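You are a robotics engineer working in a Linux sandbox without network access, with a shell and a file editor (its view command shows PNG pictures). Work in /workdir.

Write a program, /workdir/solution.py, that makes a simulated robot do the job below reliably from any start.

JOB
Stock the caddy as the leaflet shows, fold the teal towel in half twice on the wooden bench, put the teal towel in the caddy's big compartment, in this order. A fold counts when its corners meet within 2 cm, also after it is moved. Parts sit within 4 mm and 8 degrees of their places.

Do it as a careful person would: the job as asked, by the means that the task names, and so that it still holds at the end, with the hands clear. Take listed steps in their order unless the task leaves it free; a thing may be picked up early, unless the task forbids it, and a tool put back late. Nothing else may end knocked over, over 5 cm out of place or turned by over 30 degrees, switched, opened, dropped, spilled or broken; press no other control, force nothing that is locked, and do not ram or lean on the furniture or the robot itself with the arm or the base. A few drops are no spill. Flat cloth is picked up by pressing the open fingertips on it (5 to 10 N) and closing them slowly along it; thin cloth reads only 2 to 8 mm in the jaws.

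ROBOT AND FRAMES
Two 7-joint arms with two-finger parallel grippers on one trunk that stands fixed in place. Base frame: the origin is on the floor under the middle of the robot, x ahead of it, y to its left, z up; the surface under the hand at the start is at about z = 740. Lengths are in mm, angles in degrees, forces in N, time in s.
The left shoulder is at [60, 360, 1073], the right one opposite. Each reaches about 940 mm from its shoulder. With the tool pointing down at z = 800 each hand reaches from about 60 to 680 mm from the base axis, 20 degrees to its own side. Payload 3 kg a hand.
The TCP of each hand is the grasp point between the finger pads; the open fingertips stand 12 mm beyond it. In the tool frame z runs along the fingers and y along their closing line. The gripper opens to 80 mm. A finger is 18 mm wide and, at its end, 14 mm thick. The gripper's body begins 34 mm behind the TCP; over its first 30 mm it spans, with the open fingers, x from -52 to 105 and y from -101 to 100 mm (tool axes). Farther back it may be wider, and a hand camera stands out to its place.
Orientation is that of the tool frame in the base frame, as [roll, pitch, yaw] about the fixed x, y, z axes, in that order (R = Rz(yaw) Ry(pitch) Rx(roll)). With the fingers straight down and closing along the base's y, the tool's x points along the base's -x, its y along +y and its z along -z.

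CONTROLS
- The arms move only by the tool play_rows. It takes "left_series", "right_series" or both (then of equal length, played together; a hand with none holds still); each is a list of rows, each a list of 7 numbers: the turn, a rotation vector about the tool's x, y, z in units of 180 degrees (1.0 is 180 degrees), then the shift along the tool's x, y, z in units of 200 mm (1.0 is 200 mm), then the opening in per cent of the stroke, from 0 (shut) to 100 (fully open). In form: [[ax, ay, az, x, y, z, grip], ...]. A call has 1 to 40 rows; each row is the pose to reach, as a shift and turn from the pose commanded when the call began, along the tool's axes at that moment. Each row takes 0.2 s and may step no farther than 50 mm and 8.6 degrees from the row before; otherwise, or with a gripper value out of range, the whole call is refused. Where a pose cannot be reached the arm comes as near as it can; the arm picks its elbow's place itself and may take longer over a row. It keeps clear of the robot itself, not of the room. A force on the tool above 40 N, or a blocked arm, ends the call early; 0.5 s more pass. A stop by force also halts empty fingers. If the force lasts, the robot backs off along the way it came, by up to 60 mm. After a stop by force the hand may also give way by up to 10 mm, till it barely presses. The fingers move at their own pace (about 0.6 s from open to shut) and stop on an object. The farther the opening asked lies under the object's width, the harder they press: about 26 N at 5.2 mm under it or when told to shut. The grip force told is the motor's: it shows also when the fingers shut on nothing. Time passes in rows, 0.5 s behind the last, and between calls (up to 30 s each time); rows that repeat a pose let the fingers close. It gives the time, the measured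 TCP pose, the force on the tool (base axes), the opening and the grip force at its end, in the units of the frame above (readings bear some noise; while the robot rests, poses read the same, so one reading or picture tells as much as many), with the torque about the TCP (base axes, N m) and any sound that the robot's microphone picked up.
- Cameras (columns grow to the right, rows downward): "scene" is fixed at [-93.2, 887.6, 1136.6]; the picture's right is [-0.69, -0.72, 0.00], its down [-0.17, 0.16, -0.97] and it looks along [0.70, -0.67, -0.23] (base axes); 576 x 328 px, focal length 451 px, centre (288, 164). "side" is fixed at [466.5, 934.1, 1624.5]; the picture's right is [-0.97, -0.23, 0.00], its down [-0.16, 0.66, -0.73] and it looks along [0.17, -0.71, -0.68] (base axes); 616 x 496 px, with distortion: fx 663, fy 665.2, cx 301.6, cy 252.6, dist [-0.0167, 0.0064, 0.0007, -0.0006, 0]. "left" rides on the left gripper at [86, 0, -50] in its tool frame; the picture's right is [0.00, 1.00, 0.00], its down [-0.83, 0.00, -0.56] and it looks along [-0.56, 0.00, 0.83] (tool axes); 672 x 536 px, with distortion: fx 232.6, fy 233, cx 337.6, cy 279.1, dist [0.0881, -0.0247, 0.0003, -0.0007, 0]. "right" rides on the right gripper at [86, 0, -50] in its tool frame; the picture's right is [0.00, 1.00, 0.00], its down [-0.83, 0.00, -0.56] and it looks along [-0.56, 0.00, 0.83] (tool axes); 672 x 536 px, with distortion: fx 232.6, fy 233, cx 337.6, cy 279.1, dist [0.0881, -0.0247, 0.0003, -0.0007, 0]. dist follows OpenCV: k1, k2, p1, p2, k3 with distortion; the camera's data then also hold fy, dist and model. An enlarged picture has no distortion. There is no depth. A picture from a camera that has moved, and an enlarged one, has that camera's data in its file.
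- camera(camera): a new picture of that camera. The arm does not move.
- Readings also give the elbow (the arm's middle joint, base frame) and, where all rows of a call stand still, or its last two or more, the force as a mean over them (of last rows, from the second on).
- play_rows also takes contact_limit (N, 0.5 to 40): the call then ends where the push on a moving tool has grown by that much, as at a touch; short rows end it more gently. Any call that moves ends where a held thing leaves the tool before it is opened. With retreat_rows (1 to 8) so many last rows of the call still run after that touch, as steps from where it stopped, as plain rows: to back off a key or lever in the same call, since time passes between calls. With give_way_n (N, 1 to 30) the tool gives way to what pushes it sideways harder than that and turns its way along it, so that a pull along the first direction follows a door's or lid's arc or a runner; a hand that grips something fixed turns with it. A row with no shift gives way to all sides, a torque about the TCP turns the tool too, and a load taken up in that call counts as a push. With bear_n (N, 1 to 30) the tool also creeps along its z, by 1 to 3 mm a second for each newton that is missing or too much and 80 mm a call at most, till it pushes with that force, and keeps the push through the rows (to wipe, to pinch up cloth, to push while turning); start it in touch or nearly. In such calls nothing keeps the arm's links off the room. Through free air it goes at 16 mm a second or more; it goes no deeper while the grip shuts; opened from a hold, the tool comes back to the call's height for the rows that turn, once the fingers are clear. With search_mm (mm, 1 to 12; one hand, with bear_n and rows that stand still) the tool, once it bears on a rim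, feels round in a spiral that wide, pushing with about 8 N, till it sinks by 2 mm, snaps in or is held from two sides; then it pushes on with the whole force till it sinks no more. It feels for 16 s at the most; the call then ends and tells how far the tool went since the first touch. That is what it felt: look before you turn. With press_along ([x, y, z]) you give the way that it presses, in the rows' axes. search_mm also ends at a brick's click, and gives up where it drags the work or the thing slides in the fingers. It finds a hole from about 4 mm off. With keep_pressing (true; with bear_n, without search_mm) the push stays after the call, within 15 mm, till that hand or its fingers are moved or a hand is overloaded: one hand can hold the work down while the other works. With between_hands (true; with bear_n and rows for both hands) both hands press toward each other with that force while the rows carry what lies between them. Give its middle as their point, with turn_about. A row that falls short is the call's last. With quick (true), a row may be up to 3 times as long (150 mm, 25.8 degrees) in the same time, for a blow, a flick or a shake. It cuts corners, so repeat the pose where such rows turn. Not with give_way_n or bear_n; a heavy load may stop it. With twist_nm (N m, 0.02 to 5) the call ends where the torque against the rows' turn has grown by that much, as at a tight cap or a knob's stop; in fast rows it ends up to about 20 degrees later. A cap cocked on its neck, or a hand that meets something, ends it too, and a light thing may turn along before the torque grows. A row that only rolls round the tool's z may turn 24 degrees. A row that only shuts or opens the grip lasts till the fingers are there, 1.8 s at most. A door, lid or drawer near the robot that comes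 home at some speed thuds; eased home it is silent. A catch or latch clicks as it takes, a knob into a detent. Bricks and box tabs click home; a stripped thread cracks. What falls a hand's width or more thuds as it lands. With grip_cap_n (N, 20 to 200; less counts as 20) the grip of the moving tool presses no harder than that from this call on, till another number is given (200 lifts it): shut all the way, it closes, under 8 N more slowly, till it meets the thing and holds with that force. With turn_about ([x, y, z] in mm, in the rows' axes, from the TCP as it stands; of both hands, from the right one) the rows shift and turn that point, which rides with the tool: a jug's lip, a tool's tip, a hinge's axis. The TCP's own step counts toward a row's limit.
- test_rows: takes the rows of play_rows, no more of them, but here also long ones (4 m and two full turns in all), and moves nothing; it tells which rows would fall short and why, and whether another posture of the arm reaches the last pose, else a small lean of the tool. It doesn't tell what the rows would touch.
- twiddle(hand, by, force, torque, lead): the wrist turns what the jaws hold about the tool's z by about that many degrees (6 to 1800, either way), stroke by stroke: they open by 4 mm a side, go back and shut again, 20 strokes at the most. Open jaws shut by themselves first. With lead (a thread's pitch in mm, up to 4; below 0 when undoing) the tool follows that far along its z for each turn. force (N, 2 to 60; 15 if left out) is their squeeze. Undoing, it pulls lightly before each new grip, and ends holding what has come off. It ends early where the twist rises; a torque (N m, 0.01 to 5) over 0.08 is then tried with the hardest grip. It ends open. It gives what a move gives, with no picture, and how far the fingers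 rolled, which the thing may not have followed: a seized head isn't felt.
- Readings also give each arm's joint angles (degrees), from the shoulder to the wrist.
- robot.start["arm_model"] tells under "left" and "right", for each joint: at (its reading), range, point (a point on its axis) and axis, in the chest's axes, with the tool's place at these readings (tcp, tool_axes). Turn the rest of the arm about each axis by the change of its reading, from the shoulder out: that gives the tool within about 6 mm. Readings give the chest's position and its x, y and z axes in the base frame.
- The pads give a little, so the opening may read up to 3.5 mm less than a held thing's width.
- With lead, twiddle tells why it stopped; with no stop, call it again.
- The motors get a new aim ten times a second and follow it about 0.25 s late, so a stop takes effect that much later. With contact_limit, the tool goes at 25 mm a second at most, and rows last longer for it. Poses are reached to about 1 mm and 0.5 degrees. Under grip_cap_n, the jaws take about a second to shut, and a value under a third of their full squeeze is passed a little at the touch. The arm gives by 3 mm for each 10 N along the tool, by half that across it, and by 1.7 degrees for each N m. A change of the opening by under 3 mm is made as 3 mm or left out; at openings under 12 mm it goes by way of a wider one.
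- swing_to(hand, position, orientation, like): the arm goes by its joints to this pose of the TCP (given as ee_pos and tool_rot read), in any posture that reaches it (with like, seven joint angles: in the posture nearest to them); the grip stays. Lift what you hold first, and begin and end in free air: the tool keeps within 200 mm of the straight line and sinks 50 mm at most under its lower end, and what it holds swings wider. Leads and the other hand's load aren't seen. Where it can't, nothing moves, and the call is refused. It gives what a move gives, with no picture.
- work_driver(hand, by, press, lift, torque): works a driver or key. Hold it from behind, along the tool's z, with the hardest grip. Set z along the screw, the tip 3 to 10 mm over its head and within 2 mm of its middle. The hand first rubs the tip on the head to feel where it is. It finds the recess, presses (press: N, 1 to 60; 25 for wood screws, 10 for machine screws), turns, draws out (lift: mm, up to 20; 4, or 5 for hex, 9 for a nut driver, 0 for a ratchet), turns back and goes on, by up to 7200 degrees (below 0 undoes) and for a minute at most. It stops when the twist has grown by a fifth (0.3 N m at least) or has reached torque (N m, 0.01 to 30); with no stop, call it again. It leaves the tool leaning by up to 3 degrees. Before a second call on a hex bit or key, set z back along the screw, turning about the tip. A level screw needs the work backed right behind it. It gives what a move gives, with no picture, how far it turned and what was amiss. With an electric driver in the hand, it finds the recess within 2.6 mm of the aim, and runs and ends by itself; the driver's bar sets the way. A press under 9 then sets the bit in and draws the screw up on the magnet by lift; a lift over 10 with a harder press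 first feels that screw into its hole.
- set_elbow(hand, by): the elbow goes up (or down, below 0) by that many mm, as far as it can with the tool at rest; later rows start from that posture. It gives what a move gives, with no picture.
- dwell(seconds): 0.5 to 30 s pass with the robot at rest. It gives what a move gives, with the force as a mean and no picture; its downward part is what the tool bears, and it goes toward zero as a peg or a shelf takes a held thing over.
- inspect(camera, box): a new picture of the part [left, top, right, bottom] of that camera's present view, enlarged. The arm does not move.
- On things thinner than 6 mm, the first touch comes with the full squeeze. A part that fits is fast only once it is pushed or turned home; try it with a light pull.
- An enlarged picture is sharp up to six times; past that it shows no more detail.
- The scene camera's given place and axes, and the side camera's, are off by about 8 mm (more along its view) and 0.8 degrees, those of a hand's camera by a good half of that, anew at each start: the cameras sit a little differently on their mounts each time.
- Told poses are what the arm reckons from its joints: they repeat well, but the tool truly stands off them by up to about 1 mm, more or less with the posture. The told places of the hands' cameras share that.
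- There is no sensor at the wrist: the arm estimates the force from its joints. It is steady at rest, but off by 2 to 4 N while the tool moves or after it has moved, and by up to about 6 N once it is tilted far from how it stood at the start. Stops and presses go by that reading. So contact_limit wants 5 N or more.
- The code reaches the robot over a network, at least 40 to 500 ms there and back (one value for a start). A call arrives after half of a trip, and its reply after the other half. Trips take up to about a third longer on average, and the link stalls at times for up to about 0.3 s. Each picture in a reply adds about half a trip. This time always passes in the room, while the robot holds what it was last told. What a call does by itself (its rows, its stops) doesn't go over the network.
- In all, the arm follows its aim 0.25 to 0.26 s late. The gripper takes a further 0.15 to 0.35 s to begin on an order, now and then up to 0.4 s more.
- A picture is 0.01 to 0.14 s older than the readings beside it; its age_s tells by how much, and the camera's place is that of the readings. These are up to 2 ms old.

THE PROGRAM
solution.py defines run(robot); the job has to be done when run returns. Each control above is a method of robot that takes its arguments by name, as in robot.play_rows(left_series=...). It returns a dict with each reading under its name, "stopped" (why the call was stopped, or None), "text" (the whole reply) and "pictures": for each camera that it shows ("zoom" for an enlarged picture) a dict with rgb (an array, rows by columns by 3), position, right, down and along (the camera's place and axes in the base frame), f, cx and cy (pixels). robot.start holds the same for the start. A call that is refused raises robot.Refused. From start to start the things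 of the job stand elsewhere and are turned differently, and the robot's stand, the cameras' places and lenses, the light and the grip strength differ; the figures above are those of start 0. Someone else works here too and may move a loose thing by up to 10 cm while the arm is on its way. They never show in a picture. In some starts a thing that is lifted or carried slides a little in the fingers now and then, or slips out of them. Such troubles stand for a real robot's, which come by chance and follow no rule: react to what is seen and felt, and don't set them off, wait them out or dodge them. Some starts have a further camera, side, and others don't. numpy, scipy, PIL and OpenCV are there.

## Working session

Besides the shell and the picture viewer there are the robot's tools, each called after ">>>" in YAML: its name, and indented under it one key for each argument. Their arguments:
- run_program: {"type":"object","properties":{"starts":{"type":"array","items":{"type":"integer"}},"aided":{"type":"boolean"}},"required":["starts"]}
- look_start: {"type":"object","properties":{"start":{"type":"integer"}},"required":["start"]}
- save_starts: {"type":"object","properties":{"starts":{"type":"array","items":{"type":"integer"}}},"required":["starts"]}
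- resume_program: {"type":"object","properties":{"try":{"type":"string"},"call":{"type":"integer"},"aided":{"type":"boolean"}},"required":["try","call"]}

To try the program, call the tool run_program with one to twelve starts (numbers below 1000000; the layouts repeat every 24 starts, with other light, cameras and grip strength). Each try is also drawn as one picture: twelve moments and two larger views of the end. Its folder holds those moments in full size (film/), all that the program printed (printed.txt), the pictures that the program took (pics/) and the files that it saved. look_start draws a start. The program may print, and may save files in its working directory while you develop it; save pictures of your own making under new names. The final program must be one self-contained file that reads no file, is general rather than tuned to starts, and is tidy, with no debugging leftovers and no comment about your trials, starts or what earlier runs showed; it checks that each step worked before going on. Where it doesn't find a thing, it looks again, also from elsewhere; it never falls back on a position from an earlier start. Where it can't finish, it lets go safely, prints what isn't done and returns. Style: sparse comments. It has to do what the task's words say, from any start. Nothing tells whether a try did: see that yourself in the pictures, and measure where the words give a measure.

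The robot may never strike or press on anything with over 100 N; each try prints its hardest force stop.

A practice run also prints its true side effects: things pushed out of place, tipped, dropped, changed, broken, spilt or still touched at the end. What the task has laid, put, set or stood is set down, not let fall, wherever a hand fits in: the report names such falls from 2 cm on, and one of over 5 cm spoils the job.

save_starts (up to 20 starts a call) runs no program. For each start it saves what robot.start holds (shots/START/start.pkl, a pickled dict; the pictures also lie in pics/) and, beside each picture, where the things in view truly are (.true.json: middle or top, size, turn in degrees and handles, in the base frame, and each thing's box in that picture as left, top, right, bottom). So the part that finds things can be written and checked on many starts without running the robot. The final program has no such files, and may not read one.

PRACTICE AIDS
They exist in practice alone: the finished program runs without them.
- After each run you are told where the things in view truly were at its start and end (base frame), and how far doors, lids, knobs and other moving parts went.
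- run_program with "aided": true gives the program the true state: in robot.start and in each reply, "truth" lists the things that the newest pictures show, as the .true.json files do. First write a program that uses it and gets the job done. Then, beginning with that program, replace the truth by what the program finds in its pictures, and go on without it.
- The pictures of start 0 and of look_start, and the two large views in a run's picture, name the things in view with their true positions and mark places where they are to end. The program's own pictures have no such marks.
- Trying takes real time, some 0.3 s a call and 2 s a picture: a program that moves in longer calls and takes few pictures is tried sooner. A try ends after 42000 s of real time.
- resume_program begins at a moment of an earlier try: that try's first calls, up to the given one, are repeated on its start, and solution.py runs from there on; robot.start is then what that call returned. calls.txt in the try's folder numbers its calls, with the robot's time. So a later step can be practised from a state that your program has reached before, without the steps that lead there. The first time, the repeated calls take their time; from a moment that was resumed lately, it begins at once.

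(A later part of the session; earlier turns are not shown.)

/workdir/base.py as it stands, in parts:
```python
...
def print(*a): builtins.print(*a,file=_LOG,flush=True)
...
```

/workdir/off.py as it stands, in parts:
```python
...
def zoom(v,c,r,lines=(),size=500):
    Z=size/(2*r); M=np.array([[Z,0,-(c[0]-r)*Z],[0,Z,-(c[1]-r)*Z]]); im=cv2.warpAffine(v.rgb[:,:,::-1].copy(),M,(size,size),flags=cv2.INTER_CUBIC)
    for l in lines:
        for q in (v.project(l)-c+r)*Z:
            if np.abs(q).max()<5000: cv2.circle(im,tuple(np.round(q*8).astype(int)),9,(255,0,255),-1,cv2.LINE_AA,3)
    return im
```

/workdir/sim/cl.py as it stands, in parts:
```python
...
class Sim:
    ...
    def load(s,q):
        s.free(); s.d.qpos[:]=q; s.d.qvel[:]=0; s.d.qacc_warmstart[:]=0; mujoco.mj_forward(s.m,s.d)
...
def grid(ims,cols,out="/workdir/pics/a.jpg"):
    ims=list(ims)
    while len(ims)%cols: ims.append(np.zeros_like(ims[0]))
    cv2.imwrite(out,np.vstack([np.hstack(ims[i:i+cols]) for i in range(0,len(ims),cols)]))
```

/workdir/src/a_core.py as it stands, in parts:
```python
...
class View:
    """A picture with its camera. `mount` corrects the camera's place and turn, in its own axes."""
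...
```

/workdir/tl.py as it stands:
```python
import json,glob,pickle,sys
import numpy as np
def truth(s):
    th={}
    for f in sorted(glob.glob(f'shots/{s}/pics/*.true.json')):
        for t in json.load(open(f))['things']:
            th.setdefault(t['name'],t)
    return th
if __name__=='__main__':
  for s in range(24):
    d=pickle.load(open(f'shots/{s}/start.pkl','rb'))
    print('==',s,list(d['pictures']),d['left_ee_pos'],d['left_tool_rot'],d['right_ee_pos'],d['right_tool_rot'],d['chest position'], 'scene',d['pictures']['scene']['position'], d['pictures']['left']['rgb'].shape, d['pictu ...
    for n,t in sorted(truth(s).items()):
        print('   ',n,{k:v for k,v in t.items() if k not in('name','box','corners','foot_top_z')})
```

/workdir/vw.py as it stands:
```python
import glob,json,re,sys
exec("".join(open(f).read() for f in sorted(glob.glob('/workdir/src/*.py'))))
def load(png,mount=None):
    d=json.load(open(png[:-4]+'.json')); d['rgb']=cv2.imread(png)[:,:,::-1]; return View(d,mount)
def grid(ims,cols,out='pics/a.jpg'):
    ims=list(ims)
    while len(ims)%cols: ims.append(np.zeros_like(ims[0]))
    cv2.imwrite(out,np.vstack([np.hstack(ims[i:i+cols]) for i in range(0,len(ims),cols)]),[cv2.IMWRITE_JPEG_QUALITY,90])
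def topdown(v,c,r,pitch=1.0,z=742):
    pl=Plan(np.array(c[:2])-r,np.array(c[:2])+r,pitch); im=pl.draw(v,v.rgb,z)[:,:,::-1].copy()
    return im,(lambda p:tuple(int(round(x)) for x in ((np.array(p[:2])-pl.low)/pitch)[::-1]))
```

>>> run_program:
  starts: [1,3,6,19,12,17,9,15]
  aided: true

```text
start 1: the program ran to its end; ended at 375 s after 208 calls; force stops 0; side effects: none; picture: runs/045_start1/film.png
truly, at the start (base frame, mm): grey caddy middle [780.0, 45.0, 762.0], turned -123.0 degrees; green brush middle [702.0, 375.0, 758.0], turned -90.0 degrees; red brush middle [702.0, 335.0, 758.0], turned -90.0 degrees; yellow brush middle [702.0, 295.0, 758.0], turned -90.0 degrees; orange bottle middle [876.0, 518.0, 801.0], turned 46.0 degrees; blue bottle middle [908.0, 301.0, 805.0], turned -90.0 degrees; purple jar middle [834.0, 299.0, 768.0], turned -90.0 degrees; pink jar middle [834.0, 371.0, 768.0], turned -90.0 degrees; teal towel middle [733.0, -300.0, 762.0], its own corners [[749.0, -280.0, 741.0], [816.0, -365.0, 744.0], [764.0, -330.0, 788.0], [599.0, -251.0, 741.0]], 29% lying open; wooden bench top [980.0, 100.0, 740.0], turned -90.0 degrees; caddy's big compartment top [776.0, 89.0, 744.0], turned -123.0 degrees
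truly, at the end (base frame, mm): grey caddy middle [756.0, 47.0, 762.0], turned -122.0 degrees; green brush middle [822.0, -49.0, 821.0], turned -132.0 degrees; red brush middle [870.0, 28.0, 821.0], turned -138.0 degrees; yellow brush middle [847.0, -10.0, 821.0], turned -124.0 degrees; orange bottle middle [789.0, -102.0, 805.0], turned 31.0 degrees; blue bottle middle [904.0, 81.0, 805.0], turned -164.0 degrees; purple jar middle [714.0, -55.0, 768.0], turned -109.0 degrees; pink jar middle [633.0, -3.0, 768.0], turned 117.0 degrees; teal towel middle [733.0, -300.0, 762.0], its own corners [[749.0, -280.0, 741.0], [816.0, -365.0, 744.0], [764.0, -330.0, 788.0], [599.0, -251.0, 741.0]], 29% lying open; wooden bench top [980.0, 100.0, 740.0], turned -90.0 degrees; caddy's big compartment top [751.0, 92.0, 744.0], turned -122.0 degrees

start 3: the program ran to its end; ended at 366 s after 197 calls; force stops 0; side effects: none; picture: runs/045_start3/film.png
truly, at the start (base frame, mm): grey caddy middle [744.0, 43.0, 762.0], turned 105.0 degrees; green brush middle [652.0, 375.0, 758.0], turned -90.0 degrees; red brush middle [652.0, 335.0, 758.0], turned -90.0 degrees; yellow brush middle [652.0, 295.0, 758.0], turned -90.0 degrees; orange bottle middle [860.0, 420.0, 801.0], turned -21.0 degrees; blue bottle middle [846.0, 293.0, 805.0], turned 167.0 degrees; purple jar middle [784.0, 299.0, 768.0], turned -90.0 degrees; pink jar middle [784.0, 371.0, 768.0], turned -90.0 degrees; teal towel middle [671.0, -364.0, 758.0], its own corners [[691.0, -338.0, 741.0], [737.0, -435.0, 741.0], [688.0, -403.0, 791.0], [577.0, -264.0, 741.0]], 29% lying open; wooden bench top [930.0, 100.0, 740.0], turned -90.0 degrees; caddy's big compartment top [780.0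, 16.0, 744.0], turned 105.0 degrees; white drying tray middle [730.0, 334.0, 749.0], turned -90.0 degrees
truly, at the end (base frame, mm): grey caddy middle [743.0, 44.0, 762.0], turned 105.0 degrees; green brush middle [627.0, 60.0, 821.0], turned -91.0 degrees; red brush middle [651.0, -27.0, 821.0], turned 147.0 degrees; yellow brush middle [639.0, 16.0, 821.0], turned -97.0 degrees; orange bottle middle [612.0, 120.0, 805.0], turned -48.0 degrees; blue bottle middle [668.0, -88.0, 805.0], turned -119.0 degrees; purple jar middle [695.0, 144.0, 768.0], turned -76.0 degrees; pink jar middle [787.0, 168.0, 768.0], turned -34.0 degrees; teal towel middle [671.0, -364.0, 758.0], its own corners [[691.0, -338.0, 741.0], [737.0, -435.0, 741.0], [688.0, -403.0, 791.0], [577.0, -264.0, 741.0]], 29% lying open; wooden bench top [930.0, 100.0, 740.0], turned -90.0 degrees; caddy's big compartment top [779.0, 18.0, 744.0], turned 105.0 degrees

start 6: the program ran to its end; ended at 338 s after 158 calls; force stops 0; side effects: none; picture: runs/045_start6/film.png
truly, at the start (base frame, mm): grey caddy middle [701.0, 140.0, 762.0], turned -90.0 degrees; green brush middle [652.0, 425.0, 758.0], turned -90.0 degrees; red brush middle [652.0, 385.0, 758.0], turned -90.0 degrees; yellow brush middle [652.0, 345.0, 758.0], turned -90.0 degrees; orange bottle middle [828.0, 550.0, 801.0], turned 118.0 degrees; blue bottle middle [858.0, 351.0, 805.0], turned -90.0 degrees; purple jar middle [784.0, 349.0, 768.0], turned -90.0 degrees; pink jar middle [784.0, 421.0, 768.0], turned -90.0 degrees; teal towel middle [737.0, -293.0, 761.0], its own corners [[758.0, -289.0, 741.0], [810.0, -362.0, 741.0], [766.0, -322.0, 794.0], [628.0, -208.0, 741.0]], 30% lying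 open; wooden bench top [930.0, 150.0, 740.0], turned -90.0 degrees; caddy's big compartment top [673.0, 176.0, 744.0], turned -90.0 degrees; white drying tray middle [730.0, 385.0, 749.0], turned -90.0 degrees
truly, at the end (base frame, mm): grey caddy middle [697.0, 142.0, 762.0], turned -90.0 degrees; green brush middle [805.0, 98.0, 821.0], turned -135.0 degrees; red brush middle [804.0, 188.0, 821.0], turned -120.0 degrees; yellow brush middle [804.0, 143.0, 821.0], turned -142.0 degrees; orange bottle middle [806.0, 35.0, 805.0], turned 143.0 degrees; blue bottle middle [803.0, 252.0, 805.0], turned 153.0 degrees; purple jar middle [718.0, 34.0, 768.0], turned 22.0 degrees; pink jar middle [624.0, 33.0, 768.0], turned -52.0 degrees; teal towel middle [737.0, -293.0, 761.0], its own corners [[758.0, -289.0, 741.0], [810.0, -362.0, 741.0], [766.0, -322.0, 794.0], [628.0, -208.0, 741.0]], 30% lying open; wooden bench top [930.0, 150.0, 740.0], turned -90.0 degrees; caddy's big compartment top [669.0, 177.0, 744.0], turned -90.0 degrees

start 19: the program ran to its end; ended at 557 s after 304 calls; force stops 0; side effects: none; picture: runs/045_start19/film.png
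truly, at the start (base frame, mm): grey caddy middle [731.0, 67.0, 762.0], turned -169.0 degrees; green brush middle [652.0, 375.0, 758.0], turned -90.0 degrees; red brush middle [652.0, 335.0, 758.0], turned -90.0 degrees; yellow brush middle [652.0, 295.0, 758.0], turned -90.0 degrees; orange bottle middle [858.0, 369.0, 805.0], turned -90.0 degrees; blue bottle middle [861.0, 312.0, 805.0], turned -123.0 degrees; purple jar middle [784.0, 299.0, 768.0], turned -90.0 degrees; pink jar middle [784.0, 371.0, 768.0], turned -90.0 degrees; teal towel middle [672.0, -261.0, 761.0], its own corners [[682.0, -240.0, 741.0], [732.0, -328.0, 741.0], [714.0, -281.0, 787.0], [559.0, -172.0, 741.0]], 28% lying open; wooden bench top [930.0, 100.0, 740.0], turned -90.0 degrees; caddy's big compartment top [760.0, 101.0, 744.0], turned -169.0 degrees
truly, at the end (base frame, mm): grey caddy middle [671.0, 21.0, 762.0], turned -168.0 degrees; green brush middle [650.0, -93.0, 821.0], turned -173.0 degrees; red brush middle [738.0, -75.0, 821.0], turned 175.0 degrees; yellow brush middle [694.0, -83.0, 821.0], turned -161.0 degrees; orange bottle middle [858.0, 368.0, 805.0], turned -90.0 degrees; blue bottle middle [855.0, 298.0, 805.0], turned -116.0 degrees; purple jar middle [784.0, 298.0, 768.0], turned -90.0 degrees; pink jar middle [784.0, 370.0, 768.0], turned -90.0 degrees; teal towel middle [672.0, -261.0, 761.0], its own corners [[682.0, -240.0, 741.0], [732.0, -328.0, 741.0], [714.0, -281.0, 787.0], [559.0, -172.0, 741.0]], 28% lying open; wooden bench top [930.0, 100.0, 740.0], turned -90.0 degrees; caddy's big compartment top [700.0, 56.0, 744.0], turned -168.0 degrees
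FAILED the blue bottle is not in its socket

start 12: the program ran to its end; ended at 291 s after 171 calls; force stops 0; side effects: none; picture: runs/045_start12/film.png
truly, at the start (base frame, mm): grey caddy middle [728.0, 109.0, 762.0], turned -178.0 degrees; green brush middle [652.0, 425.0, 758.0], turned -90.0 degrees; red brush middle [652.0, 385.0, 758.0], turned -90.0 degrees; yellow brush middle [652.0, 345.0, 758.0], turned -90.0 degrees; orange bottle middle [881.0, 508.0, 801.0], turned 46.0 degrees; blue bottle middle [858.0, 351.0, 805.0], turned -90.0 degrees; purple jar middle [784.0, 349.0, 768.0], turned -90.0 degrees; pink jar middle [784.0, 421.0, 768.0], turned -90.0 degrees; teal towel middle [719.0, -330.0, 763.0], its own corners [[733.0, -319.0, 741.0], [799.0, -386.0, 741.0], [743.0, -368.0, 787.0], [608.0, -233.0, 741.0]], 31% lying open; wooden bench top [930.0, 150.0, 740.0], turned -90.0 degrees; caddy's big compartment top [762.0, 138.0, 744.0], turned -178.0 degrees; white drying tray middle [730.0, 385.0, 749.0], turned -90.0 degrees
truly, at the end (base frame, mm): grey caddy middle [692.0, 108.0, 762.0], turned -178.0 degrees; green brush middle [651.0, -1.0, 821.0], turned 175.0 degrees; red brush middle [741.0, 2.0, 821.0], turned 162.0 degrees; yellow brush middle [696.0, 2.0, 821.0], turned -173.0 degrees; orange bottle middle [589.0, -4.0, 805.0], turned 2.0 degrees; blue bottle middle [805.0, 5.0, 805.0], turned -113.0 degrees; purple jar middle [585.0, 84.0, 768.0], turned 144.0 degrees; pink jar middle [581.0, 180.0, 768.0], turned -114.0 degrees; teal towel middle [719.0, -330.0, 763.0], its own corners [[733.0, -319.0, 741.0], [799.0, -386.0, 741.0], [743.0, -368.0, 787.0], [608.0, -233.0, 741.0]],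 31% lying open; wooden bench top [930.0, 150.0, 740.0], turned -90.0 degrees; caddy's big compartment top [726.0, 138.0, 744.0], turned -178.0 degrees

start 17: the program ran to its end; ended at 396 s after 209 calls; force stops 0; side effects: none; picture: runs/045_start17/film.png
truly, at the start (base frame, mm): grey caddy middle [741.0, -44.0, 762.0], turned -121.0 degrees; green brush middle [652.0, 275.0, 758.0], turned -90.0 degrees; red brush middle [652.0, 235.0, 758.0], turned -90.0 degrees; yellow brush middle [652.0, 195.0, 758.0], turned -90.0 degrees; orange bottle middle [864.0, 347.0, 801.0], turned -133.0 degrees; blue bottle middle [858.0, 201.0, 805.0], turned -90.0 degrees; purple jar middle [784.0, 199.0, 768.0], turned -90.0 degrees; pink jar middle [784.0, 271.0, 768.0], turned -90.0 degrees; teal towel middle [769.0, -411.0, 761.0], its own corners [[787.0, -421.0, 741.0], [771.0, -494.0, 742.0], [802.0, -441.0, 789.0], [709.0, -292.0, 741.0]], 26% lying open; wooden bench top [930.0, 0.0, 740.0], turned -90.0 degrees; caddy's big compartment top [736.0, 1.0, 744.0], turned -121.0 degrees; white drying tray middle [730.0, 235.0, 749.0], turned -90.0 degrees
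truly, at the end (base frame, mm): grey caddy middle [722.0, -42.0, 762.0], turned -121.0 degrees; green brush middle [790.0, -136.0, 821.0], turned -166.0 degrees; red brush middle [837.0, -58.0, 821.0], turned 176.0 degrees; yellow brush middle [812.0, -97.0, 821.0], turned -135.0 degrees; orange bottle middle [864.0, 347.0, 801.0], turned -133.0 degrees; blue bottle middle [859.0, 200.0, 805.0], turned -89.0 degrees; purple jar middle [785.0, 197.0, 768.0], turned -89.0 degrees; pink jar middle [783.0, 269.0, 768.0], turned -89.0 degrees; teal towel middle [769.0, -411.0, 761.0], its own corners [[787.0, -421.0, 741.0], [771.0, -494.0, 742.0], [802.0, -441.0, 789.0], [709.0, -292.0, 741.0]], 26% lying open; wooden bench top [930.0, 0.0, 740.0], turned -90.0 degrees; caddy's big compartment top [716.0, 3.0, 744.0], turned -121.0 degrees
FAILED the orange bottle is not in its socket

start 9: the program ran to its end; ended at 398 s after 214 calls; force stops 0; side effects: none; picture: runs/045_start9/film.png
truly, at the start (base frame, mm): grey caddy middle [795.0, 101.0, 762.0], turned -110.0 degrees; green brush middle [702.0, 425.0, 758.0], turned -90.0 degrees; red brush middle [702.0, 385.0, 758.0], turned -90.0 degrees; yellow brush middle [702.0, 345.0, 758.0], turned -90.0 degrees; orange bottle middle [916.0, 526.0, 801.0], turned 66.0 degrees; blue bottle middle [908.0, 351.0, 805.0], turned -90.0 degrees; purple jar middle [834.0, 349.0, 768.0], turned -90.0 degrees; pink jar middle [834.0, 421.0, 768.0], turned -90.0 degrees; teal towel middle [753.0, -281.0, 761.0], its own corners [[775.0, -280.0, 741.0], [816.0, -344.0, 756.0], [765.0, -334.0, 781.0], [689.0, -170.0, 741.0]], 28% lying open; wooden bench top [980.0, 150.0, 740.0], turned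 -90.0 degrees; caddy's big compartment top [780.0, 144.0, 744.0], turned -110.0 degrees; white drying tray middle [780.0, 385.0, 749.0], turned -90.0 degrees
truly, at the end (base frame, mm): grey caddy middle [775.0, 104.0, 762.0], turned -109.0 degrees; green brush middle [860.0, 27.0, 821.0], turned -112.0 degrees; red brush middle [890.0, 113.0, 821.0], turned -133.0 degrees; yellow brush middle [875.0, 70.0, 821.0], turned -109.0 degrees; orange bottle middle [841.0, -33.0, 805.0], turned 56.0 degrees; blue bottle middle [910.0, 173.0, 805.0], turned -128.0 degrees; purple jar middle [757.0, -5.0, 768.0], turned -116.0 degrees; pink jar middle [667.0, 27.0, 768.0], turned -51.0 degrees; teal towel middle [753.0, -281.0, 761.0], its own corners [[775.0, -280.0, 741.0], [816.0, -344.0, 756.0], [765.0, -334.0, 781.0], [689.0, -170.0, 741.0]], 28% lying open; wooden bench top [980.0, 150.0, 740.0], turned -90.0 degrees; caddy's big compartment top [759.0, 146.0, 744.0], turned -109.0 degrees

start 15: the program ran to its end; ended at 169 s after 78 calls; force stops 0; side effects: none; picture: runs/045_start15/film.png
truly, at the start (base frame, mm): grey caddy middle [738.0, -65.0, 762.0], turned 142.0 degrees; green brush middle [652.0, 275.0, 758.0], turned -90.0 degrees; red brush middle [652.0, 235.0, 758.0], turned -90.0 degrees; yellow brush middle [652.0, 195.0, 758.0], turned -90.0 degrees; orange bottle middle [932.0, 357.0, 801.0], turned -46.0 degrees; blue bottle middle [858.0, 201.0, 805.0], turned -90.0 degrees; purple jar middle [784.0, 199.0, 768.0], turned -90.0 degrees; pink jar middle [784.0, 271.0, 768.0], turned -90.0 degrees; teal towel middle [680.0, -484.0, 761.0], its own corners [[697.0, -478.0, 742.0], [758.0, -555.0, 741.0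], [713.0, -519.0, 796.0], [566.0, -396.0, 741.0]], 30% lying open; wooden bench top [930.0, 0.0, 740.0], turned -90.0 degrees; caddy's big compartment top [782.0, -65.0, 744.0], turned 142.0 degrees
truly, at the end (base frame, mm): grey caddy middle [738.0, -65.0, 762.0], turned 142.0 degrees; green brush middle [652.0, 275.0, 758.0], turned -90.0 degrees; red brush middle [711.0, -164.0, 821.0], turned 176.0 degrees; yellow brush middle [652.0, 195.0, 758.0], turned -90.0 degrees; orange bottle middle [932.0, 357.0, 801.0], turned -46.0 degrees; blue bottle middle [858.0, 201.0, 805.0], turned -90.0 degrees; purple jar middle [784.0, 199.0, 768.0], turned -90.0 degrees; pink jar middle [784.0, 271.0, 768.0], turned -90.0 degrees; teal towel middle [680.0, -484.0, 761.0], its own corners [[697.0, -478.0, 742.0], [758.0, -555.0, 741.0], [713.0, -519.0, 796.0], [566.0, -396.0, 741.0]], 30% lying open; wooden bench top [930.0, 0.0, 740.0], turned -90.0 degrees; caddy's big compartment top [782.0, -65.0, 744.0], turned 142.0 degrees
FAILED not found: the red brush
```

```bash
cd /workdir; f(){ grep -v "spotted\|marks\|votes\|mount" runs/045_start$1/log.txt | sed 's/stopped in row/row/; s/the force on the tool changed.*/force/' | cut -c1-150; }; f 15 | tail -19; echo; f 17 | sed -n '/STOCKED green\|transfer.*orange/,$p' | grep -n "" | sed -n '/orange/,$p' | head -24; echo; f 19 | sed -n '/transfer.*blue/,$p' | head -28
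```

```text
 41  87.2   TRUE tilt 6 err prior [-2.2,0.1,0.8] fit [-0.5,0.1,2.7] 1.0
 41  87.2 caddy [-0.4,0.8] -0.3 aim [0.5,1.9,1.8] 67.1 miss [-0.1,1.1,-26.1]
 43  92.3 stopped row 5 (left hand): force
 43  92.3 sunk 0.8 of 40.0 [1.4,-3.7,2.6] [5.8,73.5,48.4,64.6,15.7,34,-89.1]
 45  93.8 follow [-2.1,0,7.6] swing -5.0 clar 21.9
 45  93.8   TRUE tilt 6 err prior [-2.1,-0.6,-0.1] fit [-0.8,-0.6,1.8] 0.7
 45  93.8 caddy [0.2,0.4] -0.1 aim [0.4,1.8,1.6] 63.3 miss [0.1,-2.5,-26.1]
 47  98.8 stopped row 5 (left hand): force
 47  98.8 sunk 0.7 of 40.0 [0.3,-5.1,2.5] [6.6,74.1,48.3,63.3,15.4,34.3,-88.7]
 49 100.1 follow [-14.9,-0,11] swing -4.6 clar 17.6
 49 100.1   TRUE tilt 6 err prior [-2.1,-0.8,0.1] fit [-13.9,-0.8,5.7] 1.1
 49 100.1 caddy [0,0] 0.1 aim [0.6,1.9,1.8] 63.7 miss [1.4,13.6,-34.6]
 51 107.1 stopped row 11 (left hand): force
 51 107.1 sunk 32.6 of 40.0 [1.3,-4.5,1.7] [5.2,77.5,48.5,63.5,15.2,33.4,-92.2]
 52 107.1 follow [-16.2,0,9.1] swing -2.5 clar 19.6
 52 107.1   TRUE tilt 6 err prior [-2.5,0.4,0.7] fit [-17,0.4,6.8] 3.2
 52 107.1 verify [0.7,-0.3,2]
 57 116.6 in place? red [-3.8,0.9,0] 12.8 0.3
 77 160.6 FAILED not found: the red brush

57:154 284.3 transfer left orange 12.2 refused 0 grasp [-64.1,52] place [-20.3,52] 0.0
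58:156 289.8 before grasp [863,349,743] [0.4,4.3,0] clarity 21.3 like 4.0
59:163 301.7 transfer left orange 12.5 refused 0 grasp [-64.1,52] place [-20.3,52] 0.0
60:165 308.6 before grasp [863,348,743] [0.7,3.6,0] clarity 21.8 like 4.0
61:172 318.8 transfer left orange 12.2 refused 0 grasp [-64.1,52] place [-20.3,52] 0.0
62:174 325.8 before grasp [864,348,743] [0.9,4,0] clarity 21.9 like 4.0
63:181 336.4 test left hand would fall short: row 23 (row 23: the arm is stretched; short by 172.0 mm and 264.0 degrees; another posture o
64:183 336.4 transfer left orange 12.4 refused 1 grasp [-64.1,52] place [-20.3,52] 0.0
65:185 343.9 before grasp [864,348,743] [1.1,3.6,0] clarity 21.4 like 4.0
66:192 355.0 transfer left orange 12.3 refused 0 grasp [-64.1,52] place [-20.3,52] 0.0
67:194 361.9 before grasp [863,349,743] [0.4,4.2,0] clarity 21.2 like 4.0
68:201 372.9 transfer left orange 12.4 refused 0 grasp [-64.1,52] place [-20.3,52] 0.0
69:203 379.8 before grasp [864,349,743] [0.9,4.2,0] clarity 21.0 like 4.0
70:208 389.9 FAILED the orange bottle is not in its socket

179 342.4 transfer left blue 11.3 refused 0 grasp [-120,-52] place [96.4,-52] 0.0
181 348.9 before grasp [861,312,743] [-1.1,-0.2,0] clarity 21.7 like 7.6
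184 354.4 holds 21.7 [0.3,-0,2.4]
186 354.4 test left hand would fall short: row 11 (row 11: the arm is stretched; short by 211.0 mm and 276.0 degrees; another posture o
187 354.4 test left hand would fall short: row 12 (row 12: the arm is stretched; short by 187.0 mm and 276.0 degrees; another posture o
188 354.4 test left hand would fall short: row 11 (row 11: the arm is stretched; short by 212.0 mm and 285.0 degrees; another posture o
200 375.6 transfer left blue 10.9 refused 0 grasp [-130,-52] place [96.4,-52] 0.0
202 384.8 before grasp [859,309,743] [-1.5,-0.7,0] clarity 21.1 like 7.9
205 390.2 holds 22.4 [0.5,-0.5,3.9]
207 390.2 test left hand would fall short: row 12 (row 12: the arm is stretched; short by 210.0 mm and 276.0 degrees; another posture o
208 390.2 test left hand would fall short: row 7, 8, 9, 10, 11 (row 7: joint 2, 7 at its end (1 is at the shoulder); short by 4.0 mm an
209 390.2 test left hand would fall short: row 11 (row 11: the arm is stretched; short by 219.0 mm and 282.0 degrees; another posture o
221 411.7 transfer left blue 10.8 refused 0 grasp [-112,-52] place [96.5,-52] 0.0
223 419.9 before grasp [858,308,743] [-1.3,-0.2,0] clarity 21.5 like 8.2
226 425.4 holds 21.7 [0.6,-0.3,3.7]
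228 425.4 test left hand would fall short: row 11 (row 11: the arm is stretched; short by 204.0 mm and 280.0 degrees; another posture o
229 425.4 test left hand would fall short: row 11 (row 11: the arm is stretched; short by 189.0 mm and 277.0 degrees; another posture o
230 425.4 test left hand would fall short: row 11 (row 11: the arm is stretched; short by 205.0 mm and 289.0 degrees; another posture o
242 447.0 transfer left blue 10.6 refused 0 grasp [-112,-52] place [96.4,-52] 0.0
244 455.3 before grasp [857,306,743] [-1.3,-0.2,0] clarity 21.8 like 9.5
247 460.8 holds 21.4 [0.2,-1,3]
249 460.8 test left hand would fall short: row 11 (row 11: the arm is stretched; short by 204.0 mm and 280.0 degrees; another posture o
250 460.8 test left hand would fall short: row 11 (row 11: the arm is stretched; short by 189.0 mm and 277.0 degrees; another posture o
251 460.8 test left hand would fall short: row 11 (row 11: the arm is stretched; short by 205.0 mm and 288.0 degrees; another posture o
263 481.7 transfer left blue 10.9 refused 0 grasp [-112,-52] place [96.4,-52] 0.0
265 489.7 before grasp [856,303,743] [-1.5,-0.5,0] clarity 20.4 like 7.9
268 495.3 holds 22.3 [1.1,-0.6,3.3]
270 495.3 test left hand would fall short: row 11 (row 11: the arm is stretched; short by 205.0 mm and 280.0 degrees; another posture o
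```

```bash
cd /workdir && for s in 1 3 6 19 12 17 9 15; do echo "== $s"; grep -A1 "follow\|sunk\|verify\|in place\|holds" runs/045_start$s/log.txt | grep "follow\|TRUE\|sunk\|verify\|in place" | python3 -c "
import sys,re
o=''
for l in sys.stdin:
    w=l.split()
    if w[2]=='follow': o+=' F%s sw%s c%s'%(w[3],w[5],w[7][:2]); n=w[0]
    elif w[2]=='TRUE': o+=' T%s/%s e%s'%(w[4],w[-1],w[-2])
    elif w[2]=='sunk': o+=' S%s/%s'%(w[3],w[5][:2])
    elif w[2]=='verify': o+=' V'
    elif w[2]=='in': print(n,w[4][:3],o,'|',*w[5:]); o=''
print(o) if o else 0
" | cut -c1-260; done 2>&1 | head -70
```

```text
== 1
48 red  F[-0.5,0,2.1] sw-2.0 c29 T0/2.2 e[1.4,0.3,-0.2] S29.6/30 F[-10.5,0,-8.9] sw9.4 c21 T0/9.3 e[-14.5,0.8,3.3] V | [-0.2,0.2,0] 21.7 7.7
67 yel  F[-1.3,0,1.5] sw-1.8 c29 T0/1.5 e[0.6,0.5,-0.1] S35.5/35 F[-16.6,0,-14.7] sw14.9 c20 T0/15.1 e[-23.3,0.9,4.8] V | [0.7,0.2,0] 20.4 6.2
92 gre  F[-1,0,6.1] sw-5.0 c27 T0/5.3 e[2.1,1.3,0.4] S3.5/40 F[-2,-0,3.4] sw-3.4 c31 T5/1.8 e[1.9,0.7,-0] S29.6/40 F[-7.8,0,-9] sw8.9 c23 T5/13.8 e[-11.8,1,2.2] V | [1.2,-1,0] 23.4 5.6
130 blu  F[0.8,0,-0.6] sw0.1 c23 T0/0.3 e[-1,1.5,2.7] S3.5/30 F[-0.4,0,0.6] sw-0.5 c27 T1/0.4 e[-0.4,1.6,3.1] S30.7/30 F[-2.3,0,2.3] sw-1.6 c21 T1/1.7 e[-1.2,1,3.7] V | [-0.2,-0.1,0] 16.4 4.0
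149 ora  F[-0.6,0,1.2] sw0.2 c38 T0/0.3 e[1.8,-0.9,-1.6] S38.2/40 F[-0.1,0,0.2] sw0.3 c34 T0/0.5 e[1.6,-1,-2] V | [1.2,-0.2,0] 15.9 4.0
168 pur  F[1.6,0,1.7] sw2.5 c30 T0/2.9 e[1.4,-0.3,1.2] S16.4/17 F[1.4,0,-0.1] sw0.6 c34 T0/1.0 e[1,-1.4,0.3] V | [0.2,-0.5,0] 18.7 8.4
202 pin  F[-1.1,0,0.6] sw-0.2 c30 T0/0.3 e[0,-0,0.1] S16.9/17 F[-1.8,0,0.4] sw-0.3 c27 T0/0.4 e[-0.7,-0.2,0.3] V | [-0.6,0.1,0] 18.5 8.5
== 3
69 red  F[-0.4,0,-1.8] sw6.5 c19 T7/6.5 e[-1.2,0.3,1.6] S-0.4/30 F[1.2,0,-6.6] sw10.2 c18 T2/4.0 e[-1.6,0.4,1.5] F[-2.3,0,4.4] sw-2.3 c20 T0/2.5 e[-1.9,0.7,1.7] S0.3/30 F[-2.3,-0,1.1] sw-0.8 c25 T0/1.0 e[-2.2,-0.4,1.6] S31.2/30 F[-16.9,-0,-11.3] sw12.1 c19 T0/
88 yel  F[0.5,0,-4.4] sw2.7 c28 T3/2.9 e[0.3,-1.4,-0.3] S35.4/35 F[-10.1,0,-13.8] sw12.2 c21 T4/12.5 e[-14.5,-0.3,2.6] V | [0,-0.1,0] 15.2 5.3
115 gre  F[-0.8,-0,3.2] sw-3.6 c24 T0/3.7 e[2.6,-0.5,-0] S5.3/40 F[-1.3,-0,-0.1] sw-0.9 c25 T3/2.6 e[0.8,-0.3,0.4] S34.3/35 F[-14.3,-0,-17.2] sw14.7 c20 T1/15.3 e[-20.1,-0.6,2.1] V | [-0.2,0.2,0] 16.5 4.9
134 blu  F[-0.3,0,5.9] sw2.6 c24 T0/2.4 e[-6.7,0.4,4.4] S39.1/40 F[-1.9,0,3] sw0.6 c24 T1/0.4 e[-6.3,0.2,3.2] V | [1.2,0.2,0] 14.8 4.0
153 ora  F[0.2,-0,0.1] sw0.1 c30 T0/0.3 e[2.7,-1.4,-3.9] S38.0/40 F[-0.4,-0,0.2] sw0.1 c24 T1/0.4 e[2,-0.8,-3.6] V | [1.5,-1.1,0] 15.2 4.0
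172 pin  F[1,0,0.8] sw0.2 c31 T0/0.2 e[-0.5,-1.5,-0.1] S17.9/17 F[0.1,0,-0.2] sw-0.2 c26 T0/0.3 e[-1.1,-1.1,0.7] V | [-1.1,0,0] 18.6 6.1
191 pur  F[0.5,0,1.5] sw2.0 c28 T0/2.0 e[-1.1,0,2.4] S16.7/17 F[0.2,0,-0.2] sw0.0 c20 T0/0.2 e[-0.5,-0.3,1] V | [-0.3,0.3,0] 18.3 9.9
== 6
38 gre  F[-0.2,-0,1.7] sw-1.8 c28 T0/1.5 e[0.7,0.5,0] S31.4/30 F[-8.3,-0,-1.4] sw2.2 c19 T0/2.4 e[-8.8,0.8,2.5] V | [0.7,-0.5,0] 21.8 5.4
57 yel  F[0.6,0,-1.7] sw1.2 c20 T0/1.0 e[-0.3,1.1,-0] S29.7/30 F[-8.1,0,9.5] sw-6.3 c19 T0/6.6 e[-4.3,0.9,2.8] V | [-0.2,0.4,0] 19.7 5.8
76 red  F[-0.4,-0,2.5] sw-2.7 c28 T0/2.9 e[1.9,0.9,-0.1] S34.9/35 F[-17.7,0,-2.9] sw6.3 c22 T0/6.3 e[-20.4,1.9,5.6] V | [-0.8,0.4,0] 21.9 8.7
95 ora  F[-0.1,0,0.1] sw0.3 c29 T0/0.3 e[0.3,1,-3.8] S38.1/40 F[0.2,0,-0.1] sw0.2 c27 T0/0.2 e[1.5,0.8,-4.2] V | [0.6,0.7,0] 16.1 4.0
114 blu  F[0.4,0,1.5] sw1.1 c22 T2/1.4 e[1.7,0.7,2.3] S40.0/40 F[-0.1,0,2.1] sw1.0 c20 T2/1.2 e[1.5,-0.2,2.7] V | [-0.2,0.6,0] 15.3 4.0
133 pur  F[-3.2,0,4.5] sw1.5 c26 T0/1.5 e[-4.9,-0.8,4.1] S6.1/7. F[-4.1,0,4.1] sw1.2 c21 T0/1.1 e[-4,-0.8,3.7] V | [0.2,-0.5,0] 18.5 9.6
152 pin  F[0.4,0,-0.8] sw0.0 c34 T1/0.3 e[0.2,-0.6,-0] S16.9/17 F[0.2,0,-0.5] sw0.0 c24 T1/0.3 e[1.2,-0.7,0.4] V | [2.4,-0.7,0] 18.4 8.5
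== 19
96 red  F[-0.8,0,0.3] sw0.1 c29 T0/0.4 e[-0.6,-1.2,0.4] S30.3/30 F[-17.8,0,-1.3] sw5.3 c20 T0/5.1 e[-20.6,-1.2,5.2] V F[-2,0,5.4] sw-3.6 c25 T0/3.7 e[0.4,-1.5,0.9] S1.7/40 F[-2.5,0,5.2] sw-3.8 c25 T3/0.5 e[0.4,-1.3,0.7] S39.8/40 F[-16.7,0,12.6] sw-6.6 c20 T4/3
153 yel  F[-3.1,0,6.3] sw-4.5 c24 T0/4.6 e[0.4,-1.1,1.6] S0.9/40 F[-3.1,0,7.6] sw-5.9 c24 T4/1.7 e[1.8,-1.3,1.4] S1.7/40 F[-3.1,0,8.6] sw-6.6 c25 T4/2.4 e[2.1,-1.3,1.6] S2.3/40 F[-2.7,0,7.2] sw-5.2 c26 T5/1.1 e[1.3,-0.6,1.4] S1.7/40 F[-0,0,-0.7] sw0.7 c25 T0/0
172 gre  F[-0.3,0,1.8] sw-1.2 c18 T0/1.6 e[-0.5,-0.6,1] S35.1/35 F[-17.8,0,-15.6] sw14.3 c18 T0/14.4 e[-25,-0.9,3.2] V | [-0.2,0,0] 17.4 6.2
== 12
49 red  F[0.3,0,-2.2] sw1.9 c18 T0/2.2 e[-0.2,0.6,0.6] S30.0/30 F[-9.2,0,-15.1] sw12.5 c16 T0/12.9 e[-13.9,0.2,1.7] V | [-0.5,-0.5,0] 18.5 8.3
68 yel  F[-0.3,-0,-0.7] sw0.6 c22 T0/0.6 e[-0.3,0.1,0.6] S34.9/35 F[-16.6,-0,-12.6] sw12.2 c17 T0/12.4 e[-22.1,-0.3,3.4] V | [0.1,0.2,0] 17.1 5.4
87 gre  F[-0.6,0,-1.7] sw1.0 c19 T0/1.0 e[-0.3,0.5,0] S34.9/35 F[-15.2,0,-16.6] sw14.6 c17 T0/14.6 e[-21.4,-0.2,2.3] V | [-0.4,-0.4,0] 15.7 6.0
106 blu  F[0.3,0,-0.2] sw0.1 c31 T0/0.1 e[3.3,0.1,0.4] S35.5/35 F[0,0,-0.2] sw0.0 c26 T0/0.1 e[3.1,0.8,0.5] V | [0.2,-0.9,0] 15.8 5.0
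127 ora  F[0.2,-0,-1.6] sw-1.2 c28 T1/1.3 e[4.2,0.6,-5.7] S38.1/40 F[1.8,-0,-0.6] sw1.2 c27 T1/1.1 e[3,0.5,-3.9] V | [0.3,-0.7,0] 16.5 4.0
146 pur  F[-0,0,-0.9] sw-0.2 c23 T1/0.5 e[0.3,0.5,-1.1] S17.2/17 F[-1.5,0,-0.2] sw-0.0 c22 T1/0.5 e[-1.6,0.2,-0] V | [-0.3,-0.1,0] 19.8 9.9
165 pin  F[-0.6,-0,1] sw0.1 c31 T0/0.3 e[-0.8,-0.5,0.4] S16.5/17 F[-0.4,0,0.5] sw0.0 c25 T0/0.2 e[-0.8,0.4,-0] V | [-0.5,-0.3,0] 18.8 9.0
== 17
69 gre  F[-1.9,0,7.6] sw-5.0 c28 T0/5.0 e[1.2,-0.7,2.3] S2.8/40 F[1,0,-4.5] sw3.9 c26 T5/9.0 e[-1.6,-1.7,0.9] S-0.7/30 F[-0.2,0,-1] sw2.0 c22 T4/1.9 e[-1.3,-1.8,1.9] S0.1/35 F[-0.6,0,1.4] sw0.0 c26 T0/0.2 e[-0.6,-1.7,1.6] S34.9/35 F[-18,0,-16.9] sw16.2 c19 T0/
126 red  F[-2.9,0,11.9] sw-8.1 c22 T0/8.1 e[2,-2,3] S3.7/40 F[-4.1,0,13] sw-10.0 c25 T8/1.9 e[2.9,-2.5,2.3] S3.4/40 F[-4.1,0,11.5] sw-8.1 c24 T8/0.2 e[1.8,-1.6,2.4] S2.9/40 F[-3.9,0,12] sw-8.8 c23 T8/0.7 e[2.2,-2.6,2.6] S2.8/40 F[0.3,0,1] sw-0.1 c29 T0/0.2 e[-
147 yel  F[-2.3,0,6.3] sw-4.2 c24 T0/4.1 e[0.4,-1.8,1.7] S38.4/40 F[-20.7,0,-11.2] sw12.8 c20 T4/16.8 e[-27.4,-2.1,5.7] V | [-0.1,-0.8,0] 22.0 5.7
== 9
77 red  F[6.1,-0,-21.5] sw14.6 c23 T0/14.5 e[-2.7,1.6,-3.6] F[-1.6,0,5.8] sw-5.0 c26 T0/4.9 e[1.4,0.4,1.1] S1.8/40 F[-0.3,0,1.1] sw-1.5 c34 T5/3.1 e[0.2,0.4,-0.2] S29.7/30 F[-12.2,0,-9.5] sw9.9 c23 T0/10.0 e[-18.2,0.7,3.5] V | [-0.1,0.9,0] 23.9 6.6
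98 gre  F[-0.3,0,4.7] sw-4.1 c28 T0/4.4 e[0.9,0.5,0.5] S37.0/40 F[-17.7,0,-9] sw10.6 c21 T4/14.6 e[-23.5,0.8,4.6] V | [-1,0.2,0] 24.7 5.1
130 yel  F[3,0,-9.3] sw6.2 c23 T0/6.2 e[-2.3,-0.4,-1.1] S-1.5/30 F[2.1,0,3.6] sw-4.4 c24 T6/10.4 e[4.7,0.1,-0.7] S38.8/40 F[-20.5,0,-5.9] sw9.1 c20 T4/13.0 e[-26.4,-0,5.5] V F[-1.9,0,4.6] sw-3.9 c28 T4/0.2 e[0.3,0.1,-0.1] S38.1/40 F[-8.7,0,6.6] sw-3.5 c23 T4/0
149 blu  F[1.9,0,-0] sw0.3 c35 T1/0.6 e[-0.7,0.6,1.1] S40.3/40 F[0.9,0,-0.6] sw0.3 c30 T1/0.7 e[-0.5,0.5,2.4] V | [-0.5,1.2,0] 15.8 5.0
170 ora  F[4,0,-1.4] sw3.6 c27 T1/3.5 e[1.4,0.3,-3.2] S39.3/40 F[0,-0,-0] sw-0.2 c31 T3/3.8 e[0.5,0.4,-4.1] V | [1.1,0,0] 16.7 4.0
189 pur  F[-0.5,-0,0.2] sw0.0 c25 T0/0.3 e[1.2,0.7,0.9] S17.4/17 F[-4.3,-0,-2.4] sw-5.5 c28 T0/5.6 e[-2.1,0.4,0.3] V | [-0.5,-0.5,0] 20.5 8.4
208 pin  F[0.8,0,-0.6] sw-0.3 c29 T0/0.3 e[1.1,-1.1,-0.4] S16.5/17 F[0.5,-0,0] sw-0.1 c22 T0/0.1 e[0.4,-0.7,-0.5] V | [0.1,0.4,0] 19.8 8.0
== 15
52 red  F[-2.2,0,8.9] sw-5.8 c22 T0/5.5 e[-0.8,0.3,2] S1.0/40 F[-3,-0,9.5] sw-6.6 c21 T6/1.0 e[-0.5,0.1,2.7] S0.8/40 F[-2.1,0,7.6] sw-5.0 c21 T6/0.7 e[-0.8,-0.6,1.8] S0.7/40 F[-14.9,-0,11] sw-4.6 c17 T6/1.1 e[-13.9,-0.8,5.7] S32.6/40 F[-16.2,0,9.1] sw-2.5 c19 
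```

```bash
cd /workdir && ls runs/045_start17/ | head -30 | tr '\n' ' '; ls runs/045_start17/pics | tr '\n' ' ' | cut -c1-600; grep -n "holds\|follow" runs/045_start17/log.txt | head -12 | cut -c1-70; grep -n "holds\|follow" runs/045_start9/log.txt | head -3 | cut -c1-70;  grep -n "holds\|follow\|in place" runs/045_start15/log.txt | cut -c1-70; grep "in place" runs/045_start19/log.txt runs/045_start9/log.txt| cut -c1-90
```

```text
calls.txt film film.png jaws048.pkl jaws054.pkl jaws060.pkl jaws066.pkl jaws069.pkl jaws085.pkl jaws091.pkl jaws095.pkl jaws099.pkl jaws123.pkl jaws126.pkl jaws142.pkl jaws147.pkl log.txt pics printed.txt solution.py 000_left.json 000_left.png 000_right.json 000_right.png 000_scene.json 000_scene.png 000_side.json 000_side.png 002_right.json 002_right.png 003_left.json 003_left.png 007_right.json 007_right.png 010_right.json 010_right.png 012_right.json 012_right.png 015_right.json 015_right.png 019_left.json 019_left.png 022_left.json 022_left.png 025_left.json 025_left.png 027_left.json 027_left.png 031_left.json 031_left.png 035_left.json 035_left.png 039_left.json 039_left.png 049_left.json 049_left.png 053_left.json 053_left.png 059_left.json 059_left.png 063_left.json 063_left.png 070_left.json 070_l
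25: 44  99.5 holds 12.0 [0.2,-0.7,-0.6]
27: 48 107.1 follow [-1.9,0,7.6] swing -5.0 clar 28.5
33: 54 114.7 follow [1,0,-4.5] swing 3.9 clar 26.2
39: 60 122.5 follow [-0.2,0,-1] swing 2.0 clar 22.1
45: 66 130.0 follow [-0.6,0,1.4] swing 0.0 clar 26.0
49: 69 135.5 follow [-18,0,-16.9] swing 16.2 clar 19.8
57: 81 157.1 holds 11.8 [0.6,0,-0.4]
59: 85 164.7 follow [-2.9,0,11.9] swing -8.1 clar 22.1
65: 91 173.2 follow [-4.1,0,13] swing -10.0 clar 25.0
70: 95 180.4 follow [-4.1,0,11.5] swing -8.1 clar 24.9
75: 99 187.5 follow [-3.9,0,12] swing -8.8 clar 23.5
90:119 225.8 holds 12.0 [-0.2,-0.7,-0.4]
18: 41  93.8 holds 11.8 [0.2,0.1,-0.5]
20: 45 101.2 follow [6.1,-0,-21.5] swing 14.6 clar 23.2
34: 62 137.8 holds 11.8 [0.4,-0.5,0.8]
17: 31  71.3 holds 12.0 [-0.2,0.3,-0.1]
19: 35  79.5 follow [-2.2,0,8.9] swing -5.8 clar 22.2
25: 41  87.2 follow [-3,-0,9.5] swing -6.6 clar 21.8
30: 45  93.8 follow [-2.1,0,7.6] swing -5.0 clar 21.9
35: 49 100.1 follow [-14.9,-0,11] swing -4.6 clar 17.6
40: 52 107.1 follow [-16.2,0,9.1] swing -2.5 clar 19.6
43: 57 116.6 in place? red [-3.8,0.9,0] 12.8 0.3
runs/045_start19/log.txt:101 201.8 in place? red [0.2,-0.8,0] 22.1 7.5
runs/045_start19/log.txt:158 306.9 in place? yellow [0.1,-0.1,0] 19.5 5.8
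runs/045_start19/log.txt:177 342.4 in place? green [-0.2,0,0] 17.4 6.2
runs/045_start9/log.txt: 82 169.7 in place? red [-0.1,0.9,0] 23.9 6.6
runs/045_start9/log.txt:103 206.7 in place? green [-1,0.2,0] 24.7 5.1
runs/045_start9/log.txt:135 259.1 in place? yellow [-0.6,0.1,0] 22.6 5.0
runs/045_start9/log.txt:154 290.1 in place? blue [-0.5,1.2,0] 15.8 5.0
runs/045_start9/log.txt:175 324.4 in place? orange [1.1,0,0] 16.7 4.0
runs/045_start9/log.txt:194 358.9 in place? purple [-0.5,-0.5,0] 20.5 8.4
runs/045_start9/log.txt:213 392.6 in place? pink [0.1,0.4,0] 19.8 8.0
```

```bash
cd /workdir && cat > t_j4.py <<'EOF'
exec(open('off.py').read())
def mkview(d):
    v=View.__new__(View); v.__dict__.update(d); return v
ims=[]
for run,n in (('045_start17',85),('045_start9',45),('045_start15',35)):
    o,t=pickle.load(open(f'runs/{run}/jaws%03d.pkl'%n,'rb')); v=mkview(o['view']); P=np.array(o['edges'][0]) if not isinstance(o['edges'],list) else None
    fs=sorted(glob.glob(f'runs/{run}/pics/*_left.png'))
    k=[i for i,f in enumerate(fs) if np.array_equal(cv2.imread(f)[:,:,::-1],v.rgb)][0]
    r=copy(v); r.rgb=cv2.imread(fs[k-1])[:,:,::-1]
    ims+=[zoom(r,np.array([336,305]),160,[P],800)[:,270:530],zoom(v,np.array([336,305]),160,[P],800)[:,270:530]]
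grid(ims,6)
fs=sorted(glob.glob('runs/045_start15/pics/*_left.png')); print(fs[-12:])
EOF
python3 t_j4.py; grep -c camera runs/045_start15/calls.txt; grep "^5[0-9] " runs/045_start15/calls.txt
```

```text
['runs/045_start15/pics/052_left.png', 'runs/045_start15/pics/057_left.png', 'runs/045_start15/pics/062_left.png', 'runs/045_start15/pics/066_left.png', 'runs/045_start15/pics/072_left.png', 'runs/045_start15/pics/075_left.png', 'runs/045_start15/pics/078_left.png', 'runs/045_start15/pics/082_left.png', 'runs/045_start15/pics/086_left.png', 'runs/045_start15/pics/090_left.png', 'runs/045_start15/pics/093_left.png', 'runs/045_start15/pics/097_left.png']
26
50 103.9 s play_rows
51 107.1 s play_rows
52 107.4 s camera
53 110.4 s play_rows
54 111.4 s play_rows
55 113.0 s play_rows
56 116.6 s play_rows
57 116.8 s camera
58 119.1 s play_rows
59 119.3 s camera
```

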